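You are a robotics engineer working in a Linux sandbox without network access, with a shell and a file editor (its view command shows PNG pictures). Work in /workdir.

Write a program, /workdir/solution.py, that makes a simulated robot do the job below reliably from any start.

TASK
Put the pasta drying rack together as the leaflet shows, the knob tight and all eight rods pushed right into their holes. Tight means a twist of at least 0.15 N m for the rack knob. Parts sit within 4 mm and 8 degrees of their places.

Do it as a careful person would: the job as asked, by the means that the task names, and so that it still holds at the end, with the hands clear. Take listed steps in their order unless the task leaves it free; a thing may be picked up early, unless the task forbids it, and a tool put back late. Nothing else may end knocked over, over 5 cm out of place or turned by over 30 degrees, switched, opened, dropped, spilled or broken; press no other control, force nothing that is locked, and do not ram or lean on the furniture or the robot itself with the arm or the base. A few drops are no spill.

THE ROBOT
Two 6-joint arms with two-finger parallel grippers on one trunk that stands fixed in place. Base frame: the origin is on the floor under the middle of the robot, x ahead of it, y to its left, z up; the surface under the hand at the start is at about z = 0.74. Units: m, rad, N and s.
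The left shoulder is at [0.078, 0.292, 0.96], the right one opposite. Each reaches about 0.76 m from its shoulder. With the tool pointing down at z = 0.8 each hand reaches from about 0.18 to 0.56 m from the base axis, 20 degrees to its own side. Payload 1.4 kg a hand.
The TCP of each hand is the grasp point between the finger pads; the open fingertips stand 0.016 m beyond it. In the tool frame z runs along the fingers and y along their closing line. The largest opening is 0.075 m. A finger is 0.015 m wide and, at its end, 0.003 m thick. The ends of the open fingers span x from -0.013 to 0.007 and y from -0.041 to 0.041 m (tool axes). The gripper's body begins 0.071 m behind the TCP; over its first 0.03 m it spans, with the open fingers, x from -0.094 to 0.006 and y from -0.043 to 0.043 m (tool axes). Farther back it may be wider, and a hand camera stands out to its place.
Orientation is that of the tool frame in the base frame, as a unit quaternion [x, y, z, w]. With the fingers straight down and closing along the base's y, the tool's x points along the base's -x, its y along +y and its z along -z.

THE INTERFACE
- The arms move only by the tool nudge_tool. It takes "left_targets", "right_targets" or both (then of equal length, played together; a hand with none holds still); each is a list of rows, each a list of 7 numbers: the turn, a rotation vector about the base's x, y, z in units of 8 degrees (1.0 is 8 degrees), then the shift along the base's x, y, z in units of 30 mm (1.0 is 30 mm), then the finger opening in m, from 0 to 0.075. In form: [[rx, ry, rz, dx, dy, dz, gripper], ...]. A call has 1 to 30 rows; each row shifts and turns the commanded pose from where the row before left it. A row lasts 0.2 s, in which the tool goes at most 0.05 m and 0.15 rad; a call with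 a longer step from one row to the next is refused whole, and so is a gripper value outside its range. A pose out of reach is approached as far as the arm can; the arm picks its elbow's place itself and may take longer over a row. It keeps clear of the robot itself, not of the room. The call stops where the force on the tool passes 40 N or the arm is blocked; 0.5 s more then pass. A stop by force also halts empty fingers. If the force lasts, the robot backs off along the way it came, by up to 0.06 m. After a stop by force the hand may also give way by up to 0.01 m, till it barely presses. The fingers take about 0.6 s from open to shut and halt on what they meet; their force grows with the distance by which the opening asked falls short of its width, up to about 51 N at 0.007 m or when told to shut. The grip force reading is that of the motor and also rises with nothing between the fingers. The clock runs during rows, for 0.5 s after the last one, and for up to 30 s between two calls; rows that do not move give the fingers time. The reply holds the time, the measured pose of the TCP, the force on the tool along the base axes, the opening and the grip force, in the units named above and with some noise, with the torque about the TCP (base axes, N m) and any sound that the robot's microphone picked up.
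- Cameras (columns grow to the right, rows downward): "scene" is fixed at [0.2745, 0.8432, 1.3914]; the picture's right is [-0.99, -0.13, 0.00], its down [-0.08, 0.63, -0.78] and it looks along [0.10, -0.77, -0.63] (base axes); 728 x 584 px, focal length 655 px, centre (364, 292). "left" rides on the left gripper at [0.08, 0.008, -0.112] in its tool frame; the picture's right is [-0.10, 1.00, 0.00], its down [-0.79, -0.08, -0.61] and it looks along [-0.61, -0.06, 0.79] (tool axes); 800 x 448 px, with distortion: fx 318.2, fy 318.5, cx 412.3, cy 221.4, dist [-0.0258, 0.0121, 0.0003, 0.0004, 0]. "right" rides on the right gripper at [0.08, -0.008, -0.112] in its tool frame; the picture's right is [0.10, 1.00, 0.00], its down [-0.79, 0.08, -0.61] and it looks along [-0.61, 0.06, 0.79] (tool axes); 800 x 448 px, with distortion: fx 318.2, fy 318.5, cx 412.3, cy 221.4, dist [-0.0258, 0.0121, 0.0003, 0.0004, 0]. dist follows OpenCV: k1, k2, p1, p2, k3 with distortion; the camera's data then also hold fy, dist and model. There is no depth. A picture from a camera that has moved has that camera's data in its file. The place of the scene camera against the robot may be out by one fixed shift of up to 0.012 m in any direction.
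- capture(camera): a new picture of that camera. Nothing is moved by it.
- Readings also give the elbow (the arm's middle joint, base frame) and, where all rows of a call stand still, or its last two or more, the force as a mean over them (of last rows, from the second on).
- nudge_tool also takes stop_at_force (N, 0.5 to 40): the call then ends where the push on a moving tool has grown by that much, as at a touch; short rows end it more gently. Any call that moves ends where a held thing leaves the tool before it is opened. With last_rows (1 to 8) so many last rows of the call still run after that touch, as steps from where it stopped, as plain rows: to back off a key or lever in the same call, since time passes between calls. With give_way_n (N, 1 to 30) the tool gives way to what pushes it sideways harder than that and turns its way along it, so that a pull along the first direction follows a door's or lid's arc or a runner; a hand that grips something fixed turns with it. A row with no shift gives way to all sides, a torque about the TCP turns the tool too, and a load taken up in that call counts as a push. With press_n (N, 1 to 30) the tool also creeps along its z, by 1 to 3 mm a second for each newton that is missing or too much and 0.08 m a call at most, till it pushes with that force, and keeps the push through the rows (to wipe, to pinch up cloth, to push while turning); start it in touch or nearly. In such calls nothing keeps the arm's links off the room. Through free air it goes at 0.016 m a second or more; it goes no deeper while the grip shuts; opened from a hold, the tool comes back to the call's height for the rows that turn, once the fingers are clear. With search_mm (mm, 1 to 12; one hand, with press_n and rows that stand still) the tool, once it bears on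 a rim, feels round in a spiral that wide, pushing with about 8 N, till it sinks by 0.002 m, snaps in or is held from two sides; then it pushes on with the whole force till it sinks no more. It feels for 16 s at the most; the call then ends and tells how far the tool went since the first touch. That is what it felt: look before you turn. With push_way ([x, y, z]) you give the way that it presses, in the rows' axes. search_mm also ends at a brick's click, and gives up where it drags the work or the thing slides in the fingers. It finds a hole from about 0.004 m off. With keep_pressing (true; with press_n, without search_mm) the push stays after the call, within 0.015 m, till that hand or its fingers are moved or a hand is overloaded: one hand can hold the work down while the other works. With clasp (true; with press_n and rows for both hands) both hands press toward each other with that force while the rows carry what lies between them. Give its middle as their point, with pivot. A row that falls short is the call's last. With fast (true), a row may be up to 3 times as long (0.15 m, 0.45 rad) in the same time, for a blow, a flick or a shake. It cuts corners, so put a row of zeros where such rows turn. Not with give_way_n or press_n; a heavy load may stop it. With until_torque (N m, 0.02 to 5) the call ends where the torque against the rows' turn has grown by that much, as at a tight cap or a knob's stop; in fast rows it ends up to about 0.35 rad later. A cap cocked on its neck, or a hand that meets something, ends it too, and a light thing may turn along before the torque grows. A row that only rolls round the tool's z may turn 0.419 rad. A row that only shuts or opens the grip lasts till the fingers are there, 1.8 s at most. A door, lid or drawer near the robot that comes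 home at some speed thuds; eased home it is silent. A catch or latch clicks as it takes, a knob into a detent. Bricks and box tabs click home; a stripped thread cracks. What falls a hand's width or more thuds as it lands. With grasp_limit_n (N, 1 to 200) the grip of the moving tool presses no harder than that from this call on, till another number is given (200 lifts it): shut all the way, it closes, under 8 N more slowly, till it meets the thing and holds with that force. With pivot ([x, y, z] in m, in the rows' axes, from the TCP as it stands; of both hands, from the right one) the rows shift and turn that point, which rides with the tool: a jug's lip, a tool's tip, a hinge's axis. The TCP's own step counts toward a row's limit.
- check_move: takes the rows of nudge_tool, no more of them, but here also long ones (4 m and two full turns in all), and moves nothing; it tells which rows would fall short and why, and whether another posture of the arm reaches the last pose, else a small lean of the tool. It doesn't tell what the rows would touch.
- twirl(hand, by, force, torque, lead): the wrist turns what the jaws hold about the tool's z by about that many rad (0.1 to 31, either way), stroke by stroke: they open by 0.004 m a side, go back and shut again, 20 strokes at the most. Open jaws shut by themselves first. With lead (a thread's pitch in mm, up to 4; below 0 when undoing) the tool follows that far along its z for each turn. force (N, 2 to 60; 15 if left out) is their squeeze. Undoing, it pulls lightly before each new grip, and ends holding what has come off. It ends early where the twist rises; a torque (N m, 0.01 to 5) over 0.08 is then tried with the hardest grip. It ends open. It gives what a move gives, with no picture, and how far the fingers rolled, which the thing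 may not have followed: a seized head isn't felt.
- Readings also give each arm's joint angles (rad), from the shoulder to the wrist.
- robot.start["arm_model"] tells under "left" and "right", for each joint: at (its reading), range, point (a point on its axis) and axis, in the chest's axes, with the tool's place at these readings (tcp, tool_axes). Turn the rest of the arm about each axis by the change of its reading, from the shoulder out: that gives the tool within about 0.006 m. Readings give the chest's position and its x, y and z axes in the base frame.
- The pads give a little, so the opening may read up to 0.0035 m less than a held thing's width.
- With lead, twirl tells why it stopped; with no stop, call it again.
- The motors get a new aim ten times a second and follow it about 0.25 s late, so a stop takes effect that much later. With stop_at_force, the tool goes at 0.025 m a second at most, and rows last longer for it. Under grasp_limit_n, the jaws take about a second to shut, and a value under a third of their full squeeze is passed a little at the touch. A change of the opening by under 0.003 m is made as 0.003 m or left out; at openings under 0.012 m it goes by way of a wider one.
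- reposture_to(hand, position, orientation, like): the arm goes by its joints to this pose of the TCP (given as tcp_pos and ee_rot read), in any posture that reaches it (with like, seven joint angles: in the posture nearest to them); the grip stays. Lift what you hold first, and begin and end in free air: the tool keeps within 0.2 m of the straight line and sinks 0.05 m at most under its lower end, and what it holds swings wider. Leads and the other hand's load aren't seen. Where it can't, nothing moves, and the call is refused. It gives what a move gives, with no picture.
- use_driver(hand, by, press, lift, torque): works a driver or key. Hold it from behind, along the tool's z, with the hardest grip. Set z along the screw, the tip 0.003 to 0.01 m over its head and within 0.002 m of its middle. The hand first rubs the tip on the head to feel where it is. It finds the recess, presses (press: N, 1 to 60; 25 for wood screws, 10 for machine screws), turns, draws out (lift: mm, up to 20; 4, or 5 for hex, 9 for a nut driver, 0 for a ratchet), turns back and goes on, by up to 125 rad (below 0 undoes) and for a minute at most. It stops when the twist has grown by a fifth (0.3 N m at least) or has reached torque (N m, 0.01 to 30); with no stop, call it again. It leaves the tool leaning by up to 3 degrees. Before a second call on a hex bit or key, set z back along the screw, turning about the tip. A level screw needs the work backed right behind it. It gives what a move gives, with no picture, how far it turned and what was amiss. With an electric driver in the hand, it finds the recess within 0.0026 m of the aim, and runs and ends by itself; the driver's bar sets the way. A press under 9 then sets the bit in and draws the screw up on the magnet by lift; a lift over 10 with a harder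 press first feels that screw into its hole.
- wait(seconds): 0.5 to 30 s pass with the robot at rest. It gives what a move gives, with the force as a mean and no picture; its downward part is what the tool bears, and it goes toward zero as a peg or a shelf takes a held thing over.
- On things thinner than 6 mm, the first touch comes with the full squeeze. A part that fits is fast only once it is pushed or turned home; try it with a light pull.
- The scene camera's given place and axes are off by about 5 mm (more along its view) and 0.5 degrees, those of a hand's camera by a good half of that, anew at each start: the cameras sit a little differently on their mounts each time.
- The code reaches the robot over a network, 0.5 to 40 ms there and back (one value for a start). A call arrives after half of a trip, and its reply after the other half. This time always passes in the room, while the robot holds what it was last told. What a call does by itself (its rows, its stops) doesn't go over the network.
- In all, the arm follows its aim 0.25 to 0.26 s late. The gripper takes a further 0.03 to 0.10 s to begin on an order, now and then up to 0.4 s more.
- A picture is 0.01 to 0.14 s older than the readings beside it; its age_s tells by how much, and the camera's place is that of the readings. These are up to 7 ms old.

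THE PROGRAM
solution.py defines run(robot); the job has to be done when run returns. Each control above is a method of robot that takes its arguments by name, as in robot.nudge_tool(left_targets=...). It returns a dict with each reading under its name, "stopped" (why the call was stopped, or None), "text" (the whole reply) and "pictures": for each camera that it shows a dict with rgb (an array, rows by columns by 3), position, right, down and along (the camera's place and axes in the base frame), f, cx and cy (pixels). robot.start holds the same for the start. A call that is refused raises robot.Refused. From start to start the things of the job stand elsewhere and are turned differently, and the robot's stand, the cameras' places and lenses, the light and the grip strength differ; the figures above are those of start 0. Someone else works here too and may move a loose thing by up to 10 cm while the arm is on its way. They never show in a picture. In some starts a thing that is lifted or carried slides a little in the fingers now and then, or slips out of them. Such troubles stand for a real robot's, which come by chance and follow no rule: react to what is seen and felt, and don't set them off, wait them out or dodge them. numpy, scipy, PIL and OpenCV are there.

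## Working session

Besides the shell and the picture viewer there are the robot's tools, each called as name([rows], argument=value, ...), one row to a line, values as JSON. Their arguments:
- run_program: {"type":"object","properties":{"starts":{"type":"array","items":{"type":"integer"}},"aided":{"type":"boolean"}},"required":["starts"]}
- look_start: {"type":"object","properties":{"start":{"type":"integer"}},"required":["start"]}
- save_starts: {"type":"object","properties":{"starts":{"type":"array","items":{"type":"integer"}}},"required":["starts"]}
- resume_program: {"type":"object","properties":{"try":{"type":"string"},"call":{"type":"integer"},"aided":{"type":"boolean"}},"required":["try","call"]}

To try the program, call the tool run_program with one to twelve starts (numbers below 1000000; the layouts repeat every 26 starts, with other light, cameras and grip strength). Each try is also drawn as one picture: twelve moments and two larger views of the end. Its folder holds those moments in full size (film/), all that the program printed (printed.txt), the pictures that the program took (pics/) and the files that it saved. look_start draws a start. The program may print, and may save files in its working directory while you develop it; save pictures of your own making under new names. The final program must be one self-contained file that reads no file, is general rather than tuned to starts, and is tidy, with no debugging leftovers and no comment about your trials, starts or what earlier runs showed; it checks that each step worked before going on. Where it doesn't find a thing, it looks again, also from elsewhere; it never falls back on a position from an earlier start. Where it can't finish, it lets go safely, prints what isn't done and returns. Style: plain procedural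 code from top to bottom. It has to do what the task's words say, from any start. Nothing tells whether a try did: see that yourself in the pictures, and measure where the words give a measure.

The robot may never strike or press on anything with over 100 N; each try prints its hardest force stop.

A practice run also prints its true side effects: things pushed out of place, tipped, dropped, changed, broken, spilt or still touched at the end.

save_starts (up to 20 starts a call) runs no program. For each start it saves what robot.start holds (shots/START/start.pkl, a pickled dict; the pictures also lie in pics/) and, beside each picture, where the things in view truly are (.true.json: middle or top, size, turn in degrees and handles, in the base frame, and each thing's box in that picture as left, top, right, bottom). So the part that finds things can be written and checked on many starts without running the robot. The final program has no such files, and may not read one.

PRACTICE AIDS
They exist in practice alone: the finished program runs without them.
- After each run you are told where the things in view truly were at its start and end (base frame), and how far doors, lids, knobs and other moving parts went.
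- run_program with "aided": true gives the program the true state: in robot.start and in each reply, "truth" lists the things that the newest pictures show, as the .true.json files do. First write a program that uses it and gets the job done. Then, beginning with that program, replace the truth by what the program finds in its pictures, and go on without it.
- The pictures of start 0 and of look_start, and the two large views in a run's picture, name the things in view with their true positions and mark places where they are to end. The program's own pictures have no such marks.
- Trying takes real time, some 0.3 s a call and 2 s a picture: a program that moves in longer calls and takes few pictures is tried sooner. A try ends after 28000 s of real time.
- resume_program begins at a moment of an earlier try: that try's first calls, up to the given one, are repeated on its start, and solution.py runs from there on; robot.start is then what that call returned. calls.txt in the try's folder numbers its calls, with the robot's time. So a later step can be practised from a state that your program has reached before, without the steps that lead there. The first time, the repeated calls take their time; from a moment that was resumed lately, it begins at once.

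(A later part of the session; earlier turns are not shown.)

run_program(starts=[4,5,6,9,10,39,11,12,14,16,17,18], aided=false)

```text
start 4: the program ran to its end; ended at 260 s after 237 calls; force stops 0; side effects: none; picture: runs/046_start4/film.png
truly, at the start (base frame, m): lower foot bar middle [0.507, -0.07, 0.754], turned -83.0 degrees; upper foot bar middle [0.367, -0.021, 0.754], turned -91.0 degrees; rack post middle [0.456, 0.168, 0.753], turned -76.0 degrees; red hub middle [0.494, -0.268, 0.752], turned -145.0 degrees; white spacer middle [0.692, -0.365, 0.757], turned 123.0 degrees; green hub middle [0.616, 0.0, 0.752], turned 20.0 degrees; drying rod middle [0.446, 0.339, 0.759], turned -101.0 degrees; drying rod middle [0.487, 0.331, 0.759], turned -101.0 degrees; drying rod middle [0.529, 0.322, 0.759], turned -101.0 degrees; drying rod middle [0.57, 0.314, 0.759], turned -101.0 degrees; drying rod middle [0.367, -0.448, 0.759], turned -81.0 degrees; drying rod middle [0.408, -0.441, 0.759], turned -81.0 degrees; drying rod middle [0.45, -0.434, 0.759], turned -81.0 degrees; drying rod middle [0.492, -0.428, 0.759], turned -81.0 degrees; rack knob middle [0.579, -0.146, 0.756], turned 156.0 degrees; rod rest middle [0.508, 0.326, 0.75], turned -101.0 degrees
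truly, at the end (base frame, m): lower foot bar middle [0.411, 0.009, 0.754], turned -134.0 degrees; upper foot bar middle [0.411, 0.009, 0.754], turned 136.0 degrees; rack post middle [0.411, 0.009, 0.876], turned -134.0 degrees; red hub middle [0.494, -0.268, 0.752], turned -145.0 degrees; white spacer middle [0.692, -0.365, 0.757], turned 123.0 degrees; green hub middle [0.616, 0.0, 0.752], turned 20.0 degrees; drying rod middle [0.446, 0.339, 0.759], turned -101.0 degrees; drying rod middle [0.487, 0.331, 0.759], turned -101.0 degrees; drying rod middle [0.529, 0.322, 0.759], turned -101.0 degrees; drying rod middle [0.57, 0.314, 0.759], turned -101.0 degrees; drying rod middle [0.367, -0.448, 0.759], turned -81.0 degrees; drying rod middle [0.408, -0.441, 0.759], turned -81.0 degrees; drying rod middle [0.45, -0.434, 0.759], turned -81.0 degrees; drying rod middle [0.492, -0.428, 0.759], turned -81.0 degrees; rack knob middle [0.579, -0.146, 0.756], turned 156.0 degrees; rod rest middle [0.508, 0.326, 0.75], turned -101.0 degrees
[77] Setback: a move was stopped: stopped in row 4 (left hand): the held thing left the tool; the commanded pose is now the measured one

start 5: the program ran to its end; ended at 282 s after 251 calls; force stops 0; side effects: none; picture: runs/046_start5/film.png
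truly, at the start (base frame, m): lower foot bar middle [0.491, -0.12, 0.754], turned 92.0 degrees; upper foot bar middle [0.405, -0.113, 0.754], turned -94.0 degrees; rack post middle [0.513, 0.175, 0.753], turned -101.0 degrees; red hub middle [0.573, 0.038, 0.752], turned 134.0 degrees; white spacer middle [0.571, -0.115, 0.757], turned -55.0 degrees; green hub middle [0.752, -0.314, 0.752], turned -91.0 degrees; drying rod middle [0.503, 0.368, 0.759], turned -125.0 degrees; drying rod middle [0.538, 0.343, 0.759], turned -125.0 degrees; drying rod middle [0.573, 0.319, 0.759], turned -125.0 degrees; drying rod middle [0.607, 0.294, 0.759], turned -125.0 degrees; drying rod middle [0.366, -0.428, 0.759], turned -93.0 degrees; drying rod middle [0.407, -0.43, 0.759], turned -93.0 degrees; drying rod middle [0.45, -0.432, 0.759], turned -93.0 degrees; drying rod middle [0.492, -0.434, 0.759], turned -93.0 degrees; rack knob middle [0.554, -0.348, 0.756], turned 5.0 degrees; rod rest middle [0.429, -0.431, 0.75], turned -93.0 degrees
truly, at the end (base frame, m): lower foot bar middle [0.408, 0.006, 0.754], turned 46.0 degrees; upper foot bar middle [0.408, 0.006, 0.754], turned 136.0 degrees; rack post middle [0.408, 0.006, 0.876], turned -134.0 degrees; red hub middle [0.573, 0.038, 0.752], turned 134.0 degrees; white spacer middle [0.571, -0.115, 0.757], turned -55.0 degrees; green hub middle [0.658, -0.309, 0.752], turned -90.0 degrees; drying rod middle [0.503, 0.368, 0.759], turned -125.0 degrees; drying rod middle [0.538, 0.343, 0.759], turned -125.0 degrees; drying rod middle [0.573, 0.319, 0.759], turned -125.0 degrees; drying rod middle [0.607, 0.294, 0.759], turned -125.0 degrees; drying rod middle [0.366, -0.428, 0.759], turned -93.0 degrees; drying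 rod middle [0.407, -0.43, 0.759], turned -93.0 degrees; drying rod middle [0.45, -0.432, 0.759], turned -93.0 degrees; drying rod middle [0.492, -0.434, 0.759], turned -93.0 degrees; rack knob middle [0.554, -0.348, 0.756], turned 5.0 degrees; rod rest middle [0.555, 0.331, 0.75], turned -125.0 degrees

start 6: the program ran to its end; ended at 290 s after 273 calls; force stops 0; side effects: none; picture: runs/046_start6/film.png
truly, at the start (base frame, m): lower foot bar middle [0.552, 0.181, 0.754], turned 9.0 degrees; upper foot bar middle [0.394, -0.008, 0.754], turned 81.0 degrees; rack post middle [0.447, 0.251, 0.753], turned -90.0 degrees; red hub middle [0.672, -0.251, 0.752], turned 58.0 degrees; white spacer middle [0.268, -0.198, 0.757], turned 85.0 degrees; green hub middle [0.653, 0.059, 0.752], turned 59.0 degrees; drying rod middle [0.469, 0.352, 0.759], turned -70.0 degrees; drying rod middle [0.508, 0.366, 0.759], turned -70.0 degrees; drying rod middle [0.549, 0.38, 0.759], turned -70.0 degrees; drying rod middle [0.588, 0.394, 0.759], turned -70.0 degrees; drying rod middle [0.341, -0.352, 0.759], turned -85.0 degrees; drying rod middle [0.382, -0.348, 0.759], turned -85.0 degrees; drying rod middle [0.425, -0.345, 0.759], turned -85.0 degrees; drying rod middle [0.467, -0.341, 0.759], turned -85.0 degrees; rack knob middle [0.563, -0.132, 0.756], turned 12.0 degrees; rod rest middle [0.404, -0.347, 0.75], turned -85.0 degrees
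truly, at the end (base frame, m): lower foot bar middle [0.404, 0.007, 0.754], turned 45.0 degrees; upper foot bar middle [0.404, 0.008, 0.754], turned -45.0 degrees; rack post middle [0.404, 0.007, 0.876], turned -135.0 degrees; red hub middle [0.672, -0.251, 0.752], turned 58.0 degrees; white spacer middle [0.268, -0.198, 0.757], turned 85.0 degrees; green hub middle [0.653, 0.059, 0.752], turned 59.0 degrees; drying rod middle [0.469, 0.352, 0.759], turned -70.0 degrees; drying rod middle [0.508, 0.366, 0.759], turned -70.0 degrees; drying rod middle [0.549, 0.38, 0.759], turned -70.0 degrees; drying rod middle [0.588, 0.394, 0.759], turned -70.0 degrees; drying rod middle [0.341, -0.352, 0.759], turned -85.0 degrees; drying rod middle [0.382, -0.348, 0.759], turned -85.0 degrees; drying rod middle [0.425, -0.345, 0.759], turned -85.0 degrees; drying rod middle [0.467, -0.341, 0.759], turned -85.0 degrees; rack knob middle [0.563, -0.132, 0.756], turned 12.0 degrees; rod rest middle [0.404, -0.347, 0.75], turned -85.0 degrees

start 9: the program ran to its end; ended at 275 s after 245 calls; force stops 0; side effects: none; picture: runs/046_start9/film.png
truly, at the start (base frame, m): lower foot bar middle [0.37, -0.069, 0.754], turned 95.0 degrees; upper foot bar middle [0.5, -0.058, 0.754], turned -81.0 degrees; rack post middle [0.462, 0.11, 0.753], turned -91.0 degrees; red hub middle [0.395, -0.318, 0.752], turned -85.0 degrees; white spacer middle [0.703, -0.057, 0.757], turned 160.0 degrees; green hub middle [0.626, -0.214, 0.752], turned -157.0 degrees; drying rod middle [0.468, 0.246, 0.759], turned -70.0 degrees; drying rod middle [0.507, 0.26, 0.759], turned -70.0 degrees; drying rod middle [0.548, 0.274, 0.759], turned -70.0 degrees; drying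 rod middle [0.587, 0.288, 0.759], turned -70.0 degrees; drying rod middle [0.409, -0.513, 0.759], turned -56.0 degrees; drying rod middle [0.444, -0.489, 0.759], turned -56.0 degrees; drying rod middle [0.48, -0.465, 0.759], turned -56.0 degrees; drying rod middle [0.514, -0.442, 0.759], turned -56.0 degrees; rack knob middle [0.644, -0.321, 0.756], turned 136.0 degrees; rod rest middle [0.527, 0.267, 0.75], turned -70.0 degrees
truly, at the end (base frame, m): lower foot bar middle [0.428, -0.007, 0.754], turned 46.0 degrees; upper foot bar middle [0.428, -0.007, 0.754], turned 136.0 degrees; rack post middle [0.428, -0.007, 0.876], turned -134.0 degrees; red hub middle [0.395, -0.318, 0.752], turned -85.0 degrees; white spacer middle [0.603, 0.007, 0.757], turned -143.0 degrees; green hub middle [0.626, -0.214, 0.752], turned -157.0 degrees; drying rod middle [0.468, 0.246, 0.759], turned -70.0 degrees; drying rod middle [0.507, 0.26, 0.759], turned -70.0 degrees; drying rod middle [0.548, 0.274, 0.759], turned -70.0 degrees; drying rod middle [0.587, 0.288, 0.759], turned -70.0 degrees; drying rod middle [0.409, -0.513, 0.759], turned -56.0 degrees; drying rod middle [0.444, -0.489, 0.759], turned -56.0 degrees; drying rod middle [0.48, -0.465, 0.759], turned -56.0 degrees; drying rod middle [0.514, -0.442, 0.759], turned -56.0 degrees; rack knob middle [0.644, -0.321, 0.756], turned 136.0 degrees; rod rest middle [0.527, 0.267, 0.75], turned -70.0 degrees

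start 10: the program ran to its end; ended at 280 s after 245 calls; force stops 0; side effects: none; picture: runs/046_start10/film.png
truly, at the start (base frame, m): lower foot bar middle [0.535, 0.069, 0.754], turned -91.0 degrees; upper foot bar middle [0.426, 0.059, 0.754], turned 77.0 degrees; rack post middle [0.535, 0.243, 0.753], turned -90.0 degrees; red hub middle [0.641, 0.089, 0.752], turned 99.0 degrees; white spacer middle [0.341, -0.234, 0.757], turned -48.0 degrees; green hub middle [0.672, -0.226, 0.752], turned 43.0 degrees; drying rod middle [0.473, 0.395, 0.759], turned -112.0 degrees; drying rod middle [0.512, 0.379, 0.759], turned -112.0 degrees; drying rod middle [0.552, 0.363, 0.759], turned -112.0 degrees; drying rod middle [0.591, 0.347, 0.759], turned -112.0 degrees; drying rod middle [0.419, -0.239, 0.759], turned -100.0 degrees; drying rod middle [0.46, -0.246, 0.759], turned -100.0 degrees; drying rod middle [0.502, -0.253, 0.759], turned -100.0 degrees; drying rod middle [0.544, -0.26, 0.759], turned -100.0 degrees; rack knob middle [0.639, -0.029, 0.756], turned 6.0 degrees; rod rest middle [0.481, -0.249, 0.75], turned -100.0 degrees
truly, at the end (base frame, m): lower foot bar middle [0.407, 0.007, 0.754], turned 46.0 degrees; upper foot bar middle [0.407, 0.007, 0.754], turned 136.0 degrees; rack post middle [0.407, 0.007, 0.876], turned -134.0 degrees; red hub middle [0.641, 0.089, 0.752], turned 99.0 degrees; white spacer middle [0.341, -0.234, 0.757], turned -48.0 degrees; green hub middle [0.672, -0.226, 0.752], turned 43.0 degrees; drying rod middle [0.473, 0.395, 0.759], turned -112.0 degrees; drying rod middle [0.512, 0.379, 0.759], turned -112.0 degrees; drying rod middle [0.552, 0.363, 0.759], turned -112.0 degrees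; drying rod middle [0.591, 0.347, 0.759], turned -112.0 degrees; drying rod middle [0.419, -0.239, 0.759], turned -100.0 degrees; drying rod middle [0.46, -0.246, 0.759], turned -100.0 degrees; drying rod middle [0.502, -0.253, 0.759], turned -100.0 degrees; drying rod middle [0.544, -0.26, 0.759], turned -100.0 degrees; rack knob middle [0.639, -0.029, 0.756], turned 6.0 degrees; rod rest middle [0.481, -0.249, 0.75], turned -100.0 degrees

start 39: the program ran to its end; ended at 281 s after 252 calls; force stops 0; side effects: none; picture: runs/046_start39/film.png
truly, at the start (base frame, m): lower foot bar middle [0.579, 0.06, 0.754], turned -106.0 degrees; upper foot bar middle [0.436, 0.053, 0.754], turned -97.0 degrees; rack post middle [0.576, 0.31, 0.753], turned -93.0 degrees; red hub middle [0.498, -0.159, 0.752], turned -91.0 degrees; white spacer middle [0.719, 0.118, 0.757], turned -144.0 degrees; green hub middle [0.699, -0.118, 0.752], turned 96.0 degrees; drying rod middle [0.453, 0.454, 0.759], turned -95.0 degrees; drying rod middle [0.495, 0.45, 0.759], turned -95.0 degrees; drying rod middle [0.538, 0.446, 0.759], turned -95.0 degrees; drying rod middle [0.58, 0.443, 0.759], turned -95.0 degrees; drying rod middle [0.426, -0.282, 0.759], turned -90.0 degrees; drying rod middle [0.468, -0.282, 0.759], turned -90.0 degrees; drying rod middle [0.511, -0.282, 0.759], turned -90.0 degrees; drying rod middle [0.553, -0.282, 0.759], turned -90.0 degrees; rack knob middle [0.692, 0.039, 0.756], turned -5.0 degrees; rod rest middle [0.489, -0.282, 0.75], turned -90.0 degrees
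truly, at the end (base frame, m): lower foot bar middle [0.46, 0.002, 0.754], turned -135.0 degrees; upper foot bar middle [0.46, 0.002, 0.754], turned -45.0 degrees; rack post middle [0.46, 0.002, 0.876], turned -135.0 degrees; red hub middle [0.498, -0.159, 0.752], turned -91.0 degrees; white spacer middle [0.652, 0.108, 0.757], turned -128.0 degrees; green hub middle [0.699, -0.118, 0.752], turned 96.0 degrees; drying rod middle [0.453, 0.454, 0.759], turned -95.0 degrees; drying rod middle [0.495, 0.45, 0.759], turned -95.0 degrees; drying rod middle [0.538, 0.446, 0.759], turned -95.0 degrees; drying rod middle [0.58, 0.443, 0.759], turned -95.0 degrees; drying rod middle [0.426, -0.282, 0.759], turned -90.0 degrees; drying rod middle [0.468, -0.282, 0.759], turned -90.0 degrees; drying rod middle [0.511, -0.282, 0.759], turned -90.0 degrees; drying rod middle [0.553, -0.282, 0.759], turned -90.0 degrees; rack knob middle [0.692, 0.039, 0.756], turned -5.0 degrees; rod rest middle [0.489, -0.282, 0.75], turned -90.0 degrees

start 11: the program ran to its end; ended at 285 s after 251 calls; force stops 0; side effects: none; picture: runs/046_start11/film.png
truly, at the start (base frame, m): lower foot bar middle [0.507, -0.181, 0.754], turned 175.0 degrees; upper foot bar middle [0.446, -0.071, 0.754], turned -9.0 degrees; rack post middle [0.5, 0.084, 0.753], turned -91.0 degrees; red hub middle [0.35, -0.294, 0.752], turned 108.0 degrees; white spacer middle [0.346, -0.442, 0.757], turned -148.0 degrees; green hub middle [0.325, -0.176, 0.752], turned -138.0 degrees; drying rod middle [0.448, 0.27, 0.759], turned -117.0 degrees; drying rod middle [0.486, 0.252, 0.759], turned -117.0 degrees; drying rod middle [0.524, 0.232, 0.759], turned -117.0 degrees;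 drying rod middle [0.562, 0.214, 0.759], turned -117.0 degrees; drying rod middle [0.43, -0.458, 0.759], turned -85.0 degrees; drying rod middle [0.472, -0.455, 0.759], turned -85.0 degrees; drying rod middle [0.515, -0.451, 0.759], turned -85.0 degrees; drying rod middle [0.557, -0.448, 0.759], turned -85.0 degrees; rack knob middle [0.666, -0.314, 0.756], turned 59.0 degrees; rod rest middle [0.494, -0.453, 0.75], turned -85.0 degrees
truly, at the end (base frame, m): lower foot bar middle [0.403, 0.014, 0.754], turned -133.0 degrees; upper foot bar middle [0.403, 0.014, 0.754], turned -43.0 degrees; rack post middle [0.404, 0.014, 0.876], turned -43.0 degrees; red hub middle [0.35, -0.294, 0.752], turned 108.0 degrees; white spacer middle [0.346, -0.442, 0.757], turned -148.0 degrees; green hub middle [0.325, -0.176, 0.752], turned -138.0 degrees; drying rod middle [0.448, 0.27, 0.759], turned -117.0 degrees; drying rod middle [0.486, 0.252, 0.759], turned -117.0 degrees; drying rod middle [0.524, 0.232, 0.759], turned -117.0 degrees; drying rod middle [0.562, 0.214, 0.759], turned -117.0 degrees; drying rod middle [0.43, -0.458, 0.759], turned -85.0 degrees; drying rod middle [0.472, -0.455, 0.759], turned -85.0 degrees; drying rod middle [0.515, -0.451, 0.759], turned -85.0 degrees; drying rod middle [0.557, -0.448, 0.759], turned -85.0 degrees; rack knob middle [0.666, -0.314, 0.756], turned 59.0 degrees; rod rest middle [0.505, 0.242, 0.75], turned -117.0 degrees

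start 12: the program ran to its end; ended at 232 s after 212 calls; force stops 0; side effects: none; picture: runs/046_start12/film.png
truly, at the start (base frame, m): lower foot bar middle [0.48, -0.113, 0.754], turned -98.0 degrees; upper foot bar middle [0.599, -0.006, 0.754], turned 72.0 degrees; rack post middle [0.418, 0.157, 0.753], turned -91.0 degrees; red hub middle [0.33, 0.02, 0.752], turned 40.0 degrees; white spacer middle [0.304, -0.168, 0.757], turned -70.0 degrees; green hub middle [0.39, -0.281, 0.752], turned -7.0 degrees; drying rod middle [0.341, 0.278, 0.759], turned -87.0 degrees; drying rod middle [0.383, 0.28, 0.759], turned -87.0 degrees; drying rod middle [0.425, 0.282, 0.759], turned -87.0 degrees; drying rod middle [0.467, 0.285, 0.759], turned -87.0 degrees; drying rod middle [0.325, -0.412, 0.759], turned -119.0 degrees; drying rod middle [0.361, -0.433, 0.759], turned -119.0 degrees; drying rod middle [0.399, -0.454, 0.759], turned -119.0 degrees; drying rod middle [0.435, -0.475, 0.759], turned -119.0 degrees; rack knob middle [0.609, -0.242, 0.756], turned 164.0 degrees; rod rest middle [0.38, -0.443, 0.75], turned -119.0 degrees
truly, at the end (base frame, m): lower foot bar middle [0.413, 0.024, 0.754], turned -134.0 degrees; upper foot bar middle [0.413, 0.024, 0.754], turned 136.0 degrees; rack post middle [0.413, 0.024, 0.876], turned -134.0 degrees; red hub middle [0.33, 0.02, 0.752], turned 40.0 degrees; green hub middle [0.39, -0.281, 0.752], turned -7.0 degrees; drying rod middle [0.341, 0.278, 0.759], turned -87.0 degrees; drying rod middle [0.383, 0.28, 0.759], turned -87.0 degrees; drying rod middle [0.425, 0.282, 0.759], turned -87.0 degrees; drying rod middle [0.467, 0.285, 0.759], turned -87.0 degrees; drying rod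 middle [0.325, -0.412, 0.759], turned -119.0 degrees; drying rod middle [0.361, -0.433, 0.759], turned -119.0 degrees; drying rod middle [0.399, -0.454, 0.759], turned -119.0 degrees; drying rod middle [0.435, -0.475, 0.759], turned -119.0 degrees; rack knob middle [0.609, -0.242, 0.756], turned 164.0 degrees; rod rest middle [0.404, 0.281, 0.75], turned -87.0 degrees; leaflet middle [0.835, -0.071, 0.873], turned -91.0 degrees

start 14: the program ran to its end; ended at 280 s after 259 calls; force stops 0; side effects: none; picture: runs/046_start14/film.png
truly, at the start (base frame, m): lower foot bar middle [0.572, -0.025, 0.754], turned 42.0 degrees; upper foot bar middle [0.298, -0.006, 0.754], turned -90.0 degrees; rack post middle [0.416, 0.242, 0.753], turned -86.0 degrees; red hub middle [0.405, -0.008, 0.752], turned 150.0 degrees; white spacer middle [0.415, -0.086, 0.757], turned -160.0 degrees; green hub middle [0.406, 0.153, 0.752], turned -173.0 degrees; drying rod middle [0.37, 0.373, 0.759], turned -79.0 degrees; drying rod middle [0.411, 0.381, 0.759], turned -79.0 degrees; drying rod middle [0.453, 0.389, 0.759], turned -79.0 degrees; drying rod middle [0.494, 0.396, 0.759], turned -79.0 degrees; drying rod middle [0.366, -0.321, 0.759], turned -113.0 degrees; drying rod middle [0.405, -0.337, 0.759], turned -113.0 degrees; drying rod middle [0.444, -0.354, 0.759], turned -113.0 degrees; drying rod middle [0.483, -0.37, 0.759], turned -113.0 degrees; rack knob middle [0.585, -0.177, 0.756], turned -104.0 degrees; rod rest middle [0.432, 0.385, 0.75], turned -79.0 degrees
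truly, at the end (base frame, m): lower foot bar middle [0.43, 0.021, 0.754], turned 45.0 degrees; upper foot bar middle [0.43, 0.021, 0.754], turned -45.0 degrees; rack post middle [0.43, 0.021, 0.876], turned -136.0 degrees; red hub middle [0.435, -0.169, 0.752], turned 103.0 degrees; white spacer middle [0.415, -0.086, 0.757], turned -160.0 degrees; green hub middle [0.406, 0.153, 0.752], turned -173.0 degrees; drying rod middle [0.37, 0.373, 0.759], turned -79.0 degrees; drying rod middle [0.411, 0.381, 0.759], turned -79.0 degrees; drying rod middle [0.453, 0.389, 0.759], turned -79.0 degrees; drying rod middle [0.494, 0.396, 0.759], turned -79.0 degrees; drying rod middle [0.366, -0.321, 0.759], turned -113.0 degrees; drying rod middle [0.405, -0.337, 0.759], turned -113.0 degrees; drying rod middle [0.444, -0.354, 0.759], turned -113.0 degrees; drying rod middle [0.483, -0.37, 0.759], turned -113.0 degrees; rack knob middle [0.585, -0.177, 0.756], turned -104.0 degrees; rod rest middle [0.425, -0.346, 0.75], turned -113.0 degrees

start 16: the program ran to its end; ended at 239 s after 212 calls; force stops 0; side effects: none; picture: runs/046_start16/film.png
truly, at the start (base frame, m): lower foot bar middle [0.593, 0.043, 0.754], turned 102.0 degrees; upper foot bar middle [0.485, 0.029, 0.754], turned -77.0 degrees; rack post middle [0.412, 0.236, 0.753], turned -85.0 degrees; red hub middle [0.36, -0.18, 0.752], turned 100.0 degrees; white spacer middle [0.516, -0.193, 0.757], turned 5.0 degrees; green hub middle [0.654, -0.308, 0.752], turned -74.0 degrees; drying rod middle [0.384, 0.341, 0.759], turned -56.0 degrees; drying rod middle [0.419, 0.365, 0.759], turned -56.0 degrees; drying rod middle [0.454, 0.389, 0.759], turned -56.0 degrees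; drying rod middle [0.489, 0.412, 0.759], turned -56.0 degrees; drying rod middle [0.346, -0.379, 0.759], turned -73.0 degrees; drying rod middle [0.386, -0.366, 0.759], turned -73.0 degrees; drying rod middle [0.427, -0.354, 0.759], turned -73.0 degrees; drying rod middle [0.468, -0.342, 0.759], turned -73.0 degrees; rack knob middle [0.516, -0.129, 0.756], turned -74.0 degrees; rod rest middle [0.436, 0.377, 0.75], turned -56.0 degrees
truly, at the end (base frame, m): lower foot bar middle [0.372, 0.003, 0.754], turned 136.0 degrees; upper foot bar middle [0.372, 0.003, 0.754], turned 46.0 degrees; rack post middle [0.372, 0.003, 0.876], turned -134.0 degrees; red hub middle [0.36, -0.18, 0.752], turned 100.0 degrees; white spacer middle [0.516, -0.193, 0.757], turned 5.0 degrees; green hub middle [0.654, -0.308, 0.752], turned -74.0 degrees; drying rod middle [0.384, 0.341, 0.759], turned -56.0 degrees; drying rod middle [0.419, 0.365, 0.759], turned -56.0 degrees; drying rod middle [0.454, 0.389, 0.759], turned -56.0 degrees; drying rod middle [0.489, 0.412, 0.759], turned -56.0 degrees; drying rod middle [0.346, -0.379, 0.759], turned -73.0 degrees; drying rod middle [0.386, -0.366, 0.759], turned -73.0 degrees; drying rod middle [0.427, -0.354, 0.759], turned -73.0 degrees; drying rod middle [0.468, -0.342, 0.759], turned -73.0 degrees; rack knob middle [0.516, -0.129, 0.756], turned -74.0 degrees; rod rest middle [0.436, 0.377, 0.75], turned -56.0 degrees

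start 17: the program ran to its end; ended at 281 s after 233 calls; force stops 0; side effects: none; picture: runs/046_start17/film.png
truly, at the start (base frame, m): lower foot bar middle [0.443, -0.143, 0.754], turned -164.0 degrees; upper foot bar middle [0.276, -0.059, 0.754], turned 91.0 degrees; rack post middle [0.461, 0.118, 0.753], turned -80.0 degrees; red hub middle [0.335, -0.281, 0.752], turned -11.0 degrees; white spacer middle [0.592, -0.363, 0.757], turned -1.0 degrees; green hub middle [0.402, -0.029, 0.752], turned -64.0 degrees; drying rod middle [0.424, 0.301, 0.759], turned -104.0 degrees; drying rod middle [0.465, 0.291, 0.759], turned -104.0 degrees; drying rod middle [0.506, 0.28, 0.759], turned -104.0 degrees; drying rod middle [0.547, 0.27, 0.759], turned -104.0 degrees; drying rod middle [0.355, -0.426, 0.759], turned -105.0 degrees; drying rod middle [0.396, -0.437, 0.759], turned -105.0 degrees; drying rod middle [0.437, -0.448, 0.759], turned -105.0 degrees; drying rod middle [0.477, -0.46, 0.759], turned -105.0 degrees; rack knob middle [0.563, -0.25, 0.756], turned 68.0 degrees; rod rest middle [0.416, -0.443, 0.75], turned -105.0 degrees
truly, at the end (base frame, m): lower foot bar middle [0.404, -0.011, 0.754], turned -133.0 degrees; upper foot bar middle [0.404, -0.011, 0.754], turned 137.0 degrees; rack post middle [0.405, -0.011, 0.876], turned -134.0 degrees; white spacer middle [0.592, -0.363, 0.757], turned -1.0 degrees; green hub middle [0.558, -0.017, 0.752], turned -14.0 degrees; drying rod middle [0.424, 0.301, 0.759], turned -104.0 degrees; drying rod middle [0.465, 0.291, 0.759], turned -104.0 degrees; drying rod middle [0.506, 0.28, 0.759], turned -104.0 degrees; drying rod middle [0.547, 0.27, 0.759], turned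 -104.0 degrees; drying rod middle [0.355, -0.426, 0.759], turned -105.0 degrees; drying rod middle [0.396, -0.437, 0.759], turned -105.0 degrees; drying rod middle [0.437, -0.448, 0.759], turned -105.0 degrees; drying rod middle [0.477, -0.46, 0.759], turned -105.0 degrees; rack knob middle [0.563, -0.25, 0.756], turned 68.0 degrees; rod rest middle [0.486, 0.285, 0.75], turned -104.0 degrees; leaflet middle [0.782, -0.081, 0.873], turned -84.0 degrees
[38] Setback: a move was stopped: stopped in row 4 (right hand): the held thing left the tool; the commanded pose is now the measured one

start 18: the program ran to its end; ended at 249 s after 221 calls; force stops 0; side effects: none; picture: runs/046_start18/film.png
truly, at the start (base frame, m): lower foot bar middle [0.458, -0.119, 0.754], turned -97.0 degrees; upper foot bar middle [0.324, -0.029, 0.754], turned 78.0 degrees; rack post middle [0.475, 0.14, 0.753], turned -84.0 degrees; red hub middle [0.365, -0.268, 0.752], turned -111.0 degrees; white spacer middle [0.594, 0.046, 0.757], turned 154.0 degrees; green hub middle [0.57, -0.115, 0.752], turned -177.0 degrees; drying rod middle [0.339, 0.276, 0.759], turned -97.0 degrees; drying rod middle [0.381, 0.271, 0.759], turned -97.0 degrees; drying rod middle [0.424, 0.266, 0.759], turned -97.0 degrees; drying rod middle [0.465, 0.261, 0.759], turned -97.0 degrees; drying rod middle [0.336, -0.402, 0.759], turned -127.0 degrees; drying rod middle [0.37, -0.427, 0.759], turned -127.0 degrees; drying rod middle [0.404, -0.452, 0.759], turned -127.0 degrees; drying rod middle [0.438, -0.477, 0.759], turned -127.0 degrees; rack knob middle [0.639, -0.073, 0.756], turned 83.0 degrees; rod rest middle [0.387, -0.44, 0.75], turned -127.0 degrees
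truly, at the end (base frame, m): lower foot bar middle [0.402, 0.005, 0.754], turned -135.0 degrees; upper foot bar middle [0.403, 0.005, 0.754], turned 135.0 degrees; rack post middle [0.403, 0.005, 0.876], turned -135.0 degrees; red hub middle [0.365, -0.268, 0.752], turned -111.0 degrees; white spacer middle [0.594, 0.046, 0.757], turned 154.0 degrees; green hub middle [0.57, -0.115, 0.752], turned -177.0 degrees; drying rod middle [0.339, 0.276, 0.759], turned -97.0 degrees; drying rod middle [0.381, 0.271, 0.759], turned -97.0 degrees; drying rod middle [0.424, 0.266, 0.759], turned -97.0 degrees; drying rod middle [0.465, 0.261, 0.759], turned -97.0 degrees; drying rod middle [0.336, -0.402, 0.759], turned -127.0 degrees; drying rod middle [0.37, -0.427, 0.759], turned -127.0 degrees; drying rod middle [0.404, -0.452, 0.759], turned -127.0 degrees; drying rod middle [0.438, -0.477, 0.759], turned -127.0 degrees; rack knob middle [0.639, -0.073, 0.756], turned 83.0 degrees; rod rest middle [0.402, 0.269, 0.75], turned -97.0 degrees
```

```bash
cd /workdir; ls; cat build.sh; wc -l src/*.py; ls runs | tail -15
```

```text
__pycache__
build.sh
mont.py
old
pics
runs
shots
solution.py
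src
start0
tmp
#!/bin/bash
# build.sh            final program
# build.sh dev [ck]   with logging, optionally resuming from a checkpoint
cd /workdir/src; cat head.py kin.py shapes.py vision.py belief.py finding.py motion.py looking.py handling.py task.py > ../solution.py
if [ "$1" = dev ]; then cat dev.py >> ../solution.py; echo "RESUME = '${2:+/workdir/runs/$2}'" >> ../solution.py; [ -n "$3" ] && cat $3.py >> ../solution.py; fi
python3 -m py_compile ../solution.py && wc -l ../solution.py
   444 src/belief.py
   167 src/dev.py
   189 src/finding.py
   464 src/handling.py
    12 src/head.py
   162 src/kin.py
   127 src/looking.py
   329 src/motion.py
   159 src/shapes.py
   595 src/task.py
   147 src/vision.py
    14 src/x1.py
     8 src/x2.py
    31 src/x3.py
    16 src/x4.py
    18 src/x5.py
  2882 total
045_start6
045_start8
045_start9
046_start10
046_start11
046_start12
046_start14
046_start16
046_start17
046_start18
046_start39
046_start4
046_start5
046_start6
046_start9
```

```bash
cd /workdir; for d in runs/046_*; do echo $d; grep -E "PAST|DOWN" $d/log.txt | head -12; done
```

```text
runs/046_start10
[19 35s|95] SET_DOWN UP [336.  292.4 754. ] [ 0.   0.  86.1]
[35 59s|154] SET_DOWN LO [420.  -0. 754.] [ 0.  0. 45.]
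[73 105s|237] PAST UP 0 [0. 0. 0.] 0.0105 True 1 calls
[87 123s|262] SET_DOWN PO [456.1 242.1 753. ] [ 13.9  89.2 -13.9]
[125 165s|342] PAST PO 0 [0. 0. 0.] 0.0245 True 2 calls
[127 168s|346] PAST PO 0 [0. 0. 0.] 0.009 True 1 calls
[128 170s|348] DOWN 0.4
[156 197s|398] PAST PO 1 [-0.8  0.9  0. ] 0.0245 True 2 calls
[158 200s|402] PAST PO 1 [-0.8  0.9  0. ] 0.009 True 1 calls
[159 202s|404] DOWN 0.4
[201 238s|465] PAST PO 2 [-1.  -1.2  0. ] 0.0245 True 2 calls
[203 241s|470] PAST PO 2 [-1.  -1.2  0. ] 0.009 True 1 calls
runs/046_start11
[21 36s|98] SET_DOWN UP [303.  198.4 754. ] [ 0.   0.  65.8]
[37 60s|156] SET_DOWN PO [ 425.4 -346.   753. ] [-17.8  88.7  17.8]
[54 78s|189] SET_DOWN LO [410.  -0. 754.] [ 0.  0. 45.]
[86 119s|264] PAST UP 0 [0. 0. 0.] 0.0105 True 1 calls
[134 165s|351] PAST PO 0 [0. 0. 0.] 0.0245 True 2 calls
[136 168s|356] PAST PO 0 [0. 0. 0.] 0.009 True 1 calls
[137 169s|357] DOWN 1.1
[164 199s|411] PAST PO 1 [-0.4  1.1  0. ] 0.0245 True 4 calls
[165 201s|414] PAST PO 1 [-0.4  1.1  0. ] 0.009 True 1 calls
[166 202s|416] DOWN 0.9
[199 234s|471] PAST PO 2 [-1.6  0.   0. ] 0.0245 True 1 calls
[202 238s|476] PAST PO 2 [-1.6  0.   0. ] 0.009 True 2 calls
runs/046_start12
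[20 35s|108] SET_DOWN LO [420.  10. 754.] [ 0.  0. 45.]
[55 71s|197] PAST UP 0 [0. 0. 0.] 0.0105 True 1 calls
[103 123s|292] PAST PO 0 [0. 0. 0.] 0.0245 True 2 calls
[104 125s|295] PAST PO 0 [0. 0. 0.] 0.009 True 1 calls
[105 126s|297] DOWN 1.0
[137 156s|360] PAST PO 1 [ 1.  -0.6  0. ] 0.0245 True 1 calls
[141 161s|367] PAST PO 1 [ 1.  -0.6  0. ] 0.009 True 3 calls
[142 162s|370] DOWN 1.0
[176 193s|428] PAST PO 2 [-1.5  0.5  0. ] 0.0245 True 2 calls
[178 196s|434] PAST PO 2 [-1.5  0.5  0. ] 0.009 True 1 calls
[179 197s|436] DOWN 1.0
[205 224s|486] PAST PO 3 [-0. -0.  0.] 0.0245 True 2 calls
runs/046_start14
[19 38s|133] SET_DOWN RE [ 429.7 -188.3  752. ] [ 0.   0.  12.9]
[35 55s|180] SET_DOWN LO [430.  -0. 754.] [ 0.  0. 45.]
[67 89s|266] PAST UP 0 [0. 0. 0.] 0.0105 True 1 calls
[116 142s|368] PAST PO 0 [0. 0. 0.] 0.0245 False 7 calls
[132 154s|398] PAST PO 0 [0. 0. 0.] 0.0245 True 1 calls
[134 157s|402] PAST PO 0 [0. 0. 0.] 0.009 True 1 calls
[135 158s|405] DOWN 1.5
[160 186s|459] PAST PO 1 [-0.6 -1.   0. ] 0.0245 True 4 calls
[161 188s|463] PAST PO 1 [-0.6 -1.   0. ] 0.009 True 1 calls
[162 190s|465] DOWN 1.6
[185 212s|511] PAST PO 2 [-1.5 -0.6  0. ] 0.0245 True 2 calls
[187 215s|514] PAST PO 2 [-1.5 -0.6  0. ] 0.009 True 1 calls
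runs/046_start16
[22 37s|123] SET_DOWN LO [380. -10. 754.] [  0.   0. -45.]
[58 75s|253] PAST UP 0 [0. 0. 0.] 0.0105 True 1 calls
[108 125s|373] PAST PO 0 [0. 0. 0.] 0.0245 True 2 calls
[110 128s|378] PAST PO 0 [0. 0. 0.] 0.009 True 1 calls
[111 129s|380] DOWN 0.7
[137 158s|435] PAST PO 1 [ 0.3 -1.1  0. ] 0.0245 False 7 calls
[156 174s|470] PAST PO 1 [ 0.3 -1.1  0. ] 0.0245 True 1 calls
[158 177s|474] PAST PO 1 [ 0.3 -1.1  0. ] 0.009 True 1 calls
[159 179s|476] DOWN 1.2
[180 203s|527] PAST PO 2 [-1.   1.3  0. ] 0.0245 True 2 calls
[182 207s|532] PAST PO 2 [-1.   1.3  0. ] 0.009 True 1 calls
[183 208s|534] DOWN 0.6
runs/046_start17
[19 35s|115] SET_DOWN GR [553.2 -22.6 752. ] [ 0.   0.  75.9]
[37 60s|176] SET_DOWN LO [410. -30. 754.] [ 0.  0. 45.]
[55 84s|268] SET_DOWN LO [410. -30. 754.] [ 0.  0. 45.]
[85 122s|368] PAST UP 0 [0. 0. 0.] 0.0105 True 2 calls
[99 140s|410] SET_DOWN PO [386.9 170.1 753. ] [ 9.8 89.6 -9.8]
[153 188s|511] PAST PO 0 [0. 0. 0.] 0.0245 True 1 calls
[156 192s|517] PAST PO 0 [0. 0. 0.] 0.009 True 2 calls
[157 194s|520] DOWN 0.6
[173 215s|564] PAST PO 1 [-0.7  1.   0. ] 0.0245 True 2 calls
[175 218s|569] PAST PO 1 [-0.7  1.   0. ] 0.009 True 1 calls
[176 220s|571] DOWN 0.6
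[201 246s|626] PAST PO 2 [-0.7  1.5  0. ] 0.0245 True 2 calls
runs/046_start18
[21 37s|136] SET_DOWN UP [252.2 -21.7 754. ] [ 0.   0.  91.7]
[37 52s|172] SET_DOWN LO [410.  -0. 754.] [ 0.  0. 45.]
[68 88s|269] PAST UP 0 [0. 0. 0.] 0.0105 True 2 calls
[83 105s|300] SET_DOWN PO [365.1 149.9 753. ] [ 3.6 89.9 -3.6]
[126 147s|383] PAST PO 0 [0. 0. 0.] 0.0245 True 1 calls
[128 150s|387] PAST PO 0 [0. 0. 0.] 0.009 True 1 calls
[129 151s|389] DOWN 0.9
[150 174s|437] PAST PO 1 [-1.2  0.   0. ] 0.0245 True 2 calls
[153 179s|443] PAST PO 1 [-1.2  0.   0. ] 0.009 True 2 calls
[154 180s|445] DOWN 0.5
[178 207s|498] PAST PO 2 [0.9 1.3 0. ] 0.0245 True 5 calls
[180 210s|502] PAST PO 2 [0.9 1.3 0. ] 0.009 True 1 calls
runs/046_start39
[19 35s|99] SET_DOWN UP [402.3 234.2 754. ] [  0.    0.  110.8]
[48 78s|182] SET_DOWN LO [460.  -0. 754.] [ 0.  0. 45.]
[75 111s|237] PAST UP 0 [0. 0. 0.] 0.0105 True 1 calls
[89 128s|261] SET_DOWN PO [474.2 237.9 753. ] [-30.5  86.2  30.5]
[140 173s|346] PAST PO 0 [0. 0. 0.] 0.0245 True 2 calls
[142 176s|351] PAST PO 0 [0. 0. 0.] 0.009 True 1 calls
[143 178s|353] DOWN 0.3
[181 210s|415] PAST PO 1 [0.3 1.2 0. ] 0.0245 True 2 calls
[183 213s|419] PAST PO 1 [0.3 1.2 0. ] 0.009 True 1 calls
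[184 214s|421] DOWN 0.5
[214 242s|472] PAST PO 2 [1.2 1.1 0. ] 0.0245 True 2 calls
[219 248s|481] PAST PO 2 [1.2 1.1 0. ] 0.009 True 4 calls
runs/046_start4
[21 36s|127] SET_DOWN UP [ 390.  -214.4  754. ] [ 0.   0.  70.8]
[38 54s|172] SET_DOWN LO [430.  -0. 754.] [ 0.  0. 45.]
[64 84s|283] PAST UP 0 [0. 0. 0.] 0.0105 True 1 calls
[118 142s|439] PAST PO 0 [0. 0. 0.] 0.0245 True 2 calls
[120 146s|445] PAST PO 0 [0. 0. 0.] 0.009 True 1 calls
[121 147s|447] DOWN 0.4
[150 174s|510] PAST PO 1 [-1.2 -0.2  0. ] 0.0245 True 2 calls
[155 181s|521] PAST PO 1 [-1.2 -0.2  0. ] 0.009 True 4 calls
[156 182s|523] DOWN 1.0
[197 219s|600] PAST PO 2 [0.7 1.4 0. ] 0.0245 True 5 calls
[202 226s|611] PAST PO 2 [0.7 1.4 0. ] 0.009 True 4 calls
[203 228s|614] DOWN 1.0
runs/046_start5
[19 36s|131] SET_DOWN UP [ 415.1 -212.7  754. ] [ 0.   0.  96.4]
[46 72s|213] SET_DOWN LO [410.  -0. 754.] [ 0.  0. 45.]
[85 113s|311] PAST UP 0 [0. 0. 0.] 0.0105 True 2 calls
[100 130s|336] SET_DOWN PO [425.3 224.6 753. ] [ 30.   86.3 -30. ]
[152 177s|427] PAST PO 0 [0. 0. 0.] 0.0245 True 2 calls
[154 180s|431] PAST PO 0 [0. 0. 0.] 0.009 True 1 calls
[155 181s|433] DOWN 1.0
[187 211s|492] PAST PO 1 [-0.9  0.8  0. ] 0.0245 True 2 calls
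[190 215s|498] PAST PO 1 [-0.9  0.8  0. ] 0.009 True 2 calls
[191 217s|501] DOWN 0.8
[220 245s|553] PAST PO 2 [-0.5  1.5  0. ] 0.0245 True 3 calls
[223 249s|558] PAST PO 2 [-0.5  1.5  0. ] 0.009 True 2 calls
runs/046_start6
[19 35s|119] SET_DOWN UP [ 476.7 -215.2  754. ] [  0.    0.  178.1]
[37 57s|172] SET_DOWN LO [410.  -0. 754.] [ 0.  0. 45.]
[68 91s|296] PAST UP 0 [0. 0. 0.] 0.0105 True 1 calls
[117 138s|433] PAST PO 0 [0. 0. 0.] 0.0245 True 2 calls
[119 141s|438] PAST PO 0 [0. 0. 0.] 0.009 True 1 calls
[120 142s|440] DOWN 0.3
[150 172s|503] PAST PO 1 [0.2 1.2 0. ] 0.0245 True 5 calls
[152 175s|507] PAST PO 1 [0.2 1.2 0. ] 0.009 True 1 calls
[153 176s|510] DOWN 0.6
[192 212s|585] PAST PO 2 [1.6 0.2 0. ] 0.0245 False 7 calls
[228 241s|640] PAST PO 2 [1.6 0.2 0. ] 0.0245 False 7 calls
[246 257s|672] PAST PO 2 [1.6 0.2 0. ] 0.0245 True 5 calls
runs/046_start9
[19 34s|113] SET_DOWN UP [ 556.5 -148.6  754. ] [ 0.   0.  46.9]
[45 70s|229] SET_DOWN SP [597.8  10.8 757. ] [ 0.   0.  36.9]
[61 88s|282] SET_DOWN LO [430. -10. 754.] [ 0.  0. 45.]
[98 125s|387] PAST UP 0 [0. 0. 0.] 0.0105 True 2 calls
[144 172s|485] PAST PO 0 [0. 0. 0.] 0.0245 True 2 calls
[146 175s|490] PAST PO 0 [0. 0. 0.] 0.009 True 1 calls
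[147 177s|493] DOWN -0.1
[179 207s|559] PAST PO 1 [ 0.1 -1.2  0. ] 0.0245 True 2 calls
[182 212s|566] PAST PO 1 [ 0.1 -1.2  0. ] 0.009 True 2 calls
[183 213s|568] DOWN 0.5
[209 239s|621] PAST PO 2 [-0.2  1.6  0. ] 0.0245 True 3 calls
[212 243s|627] PAST PO 2 [-0.2  1.6  0. ] 0.009 True 2 calls
```

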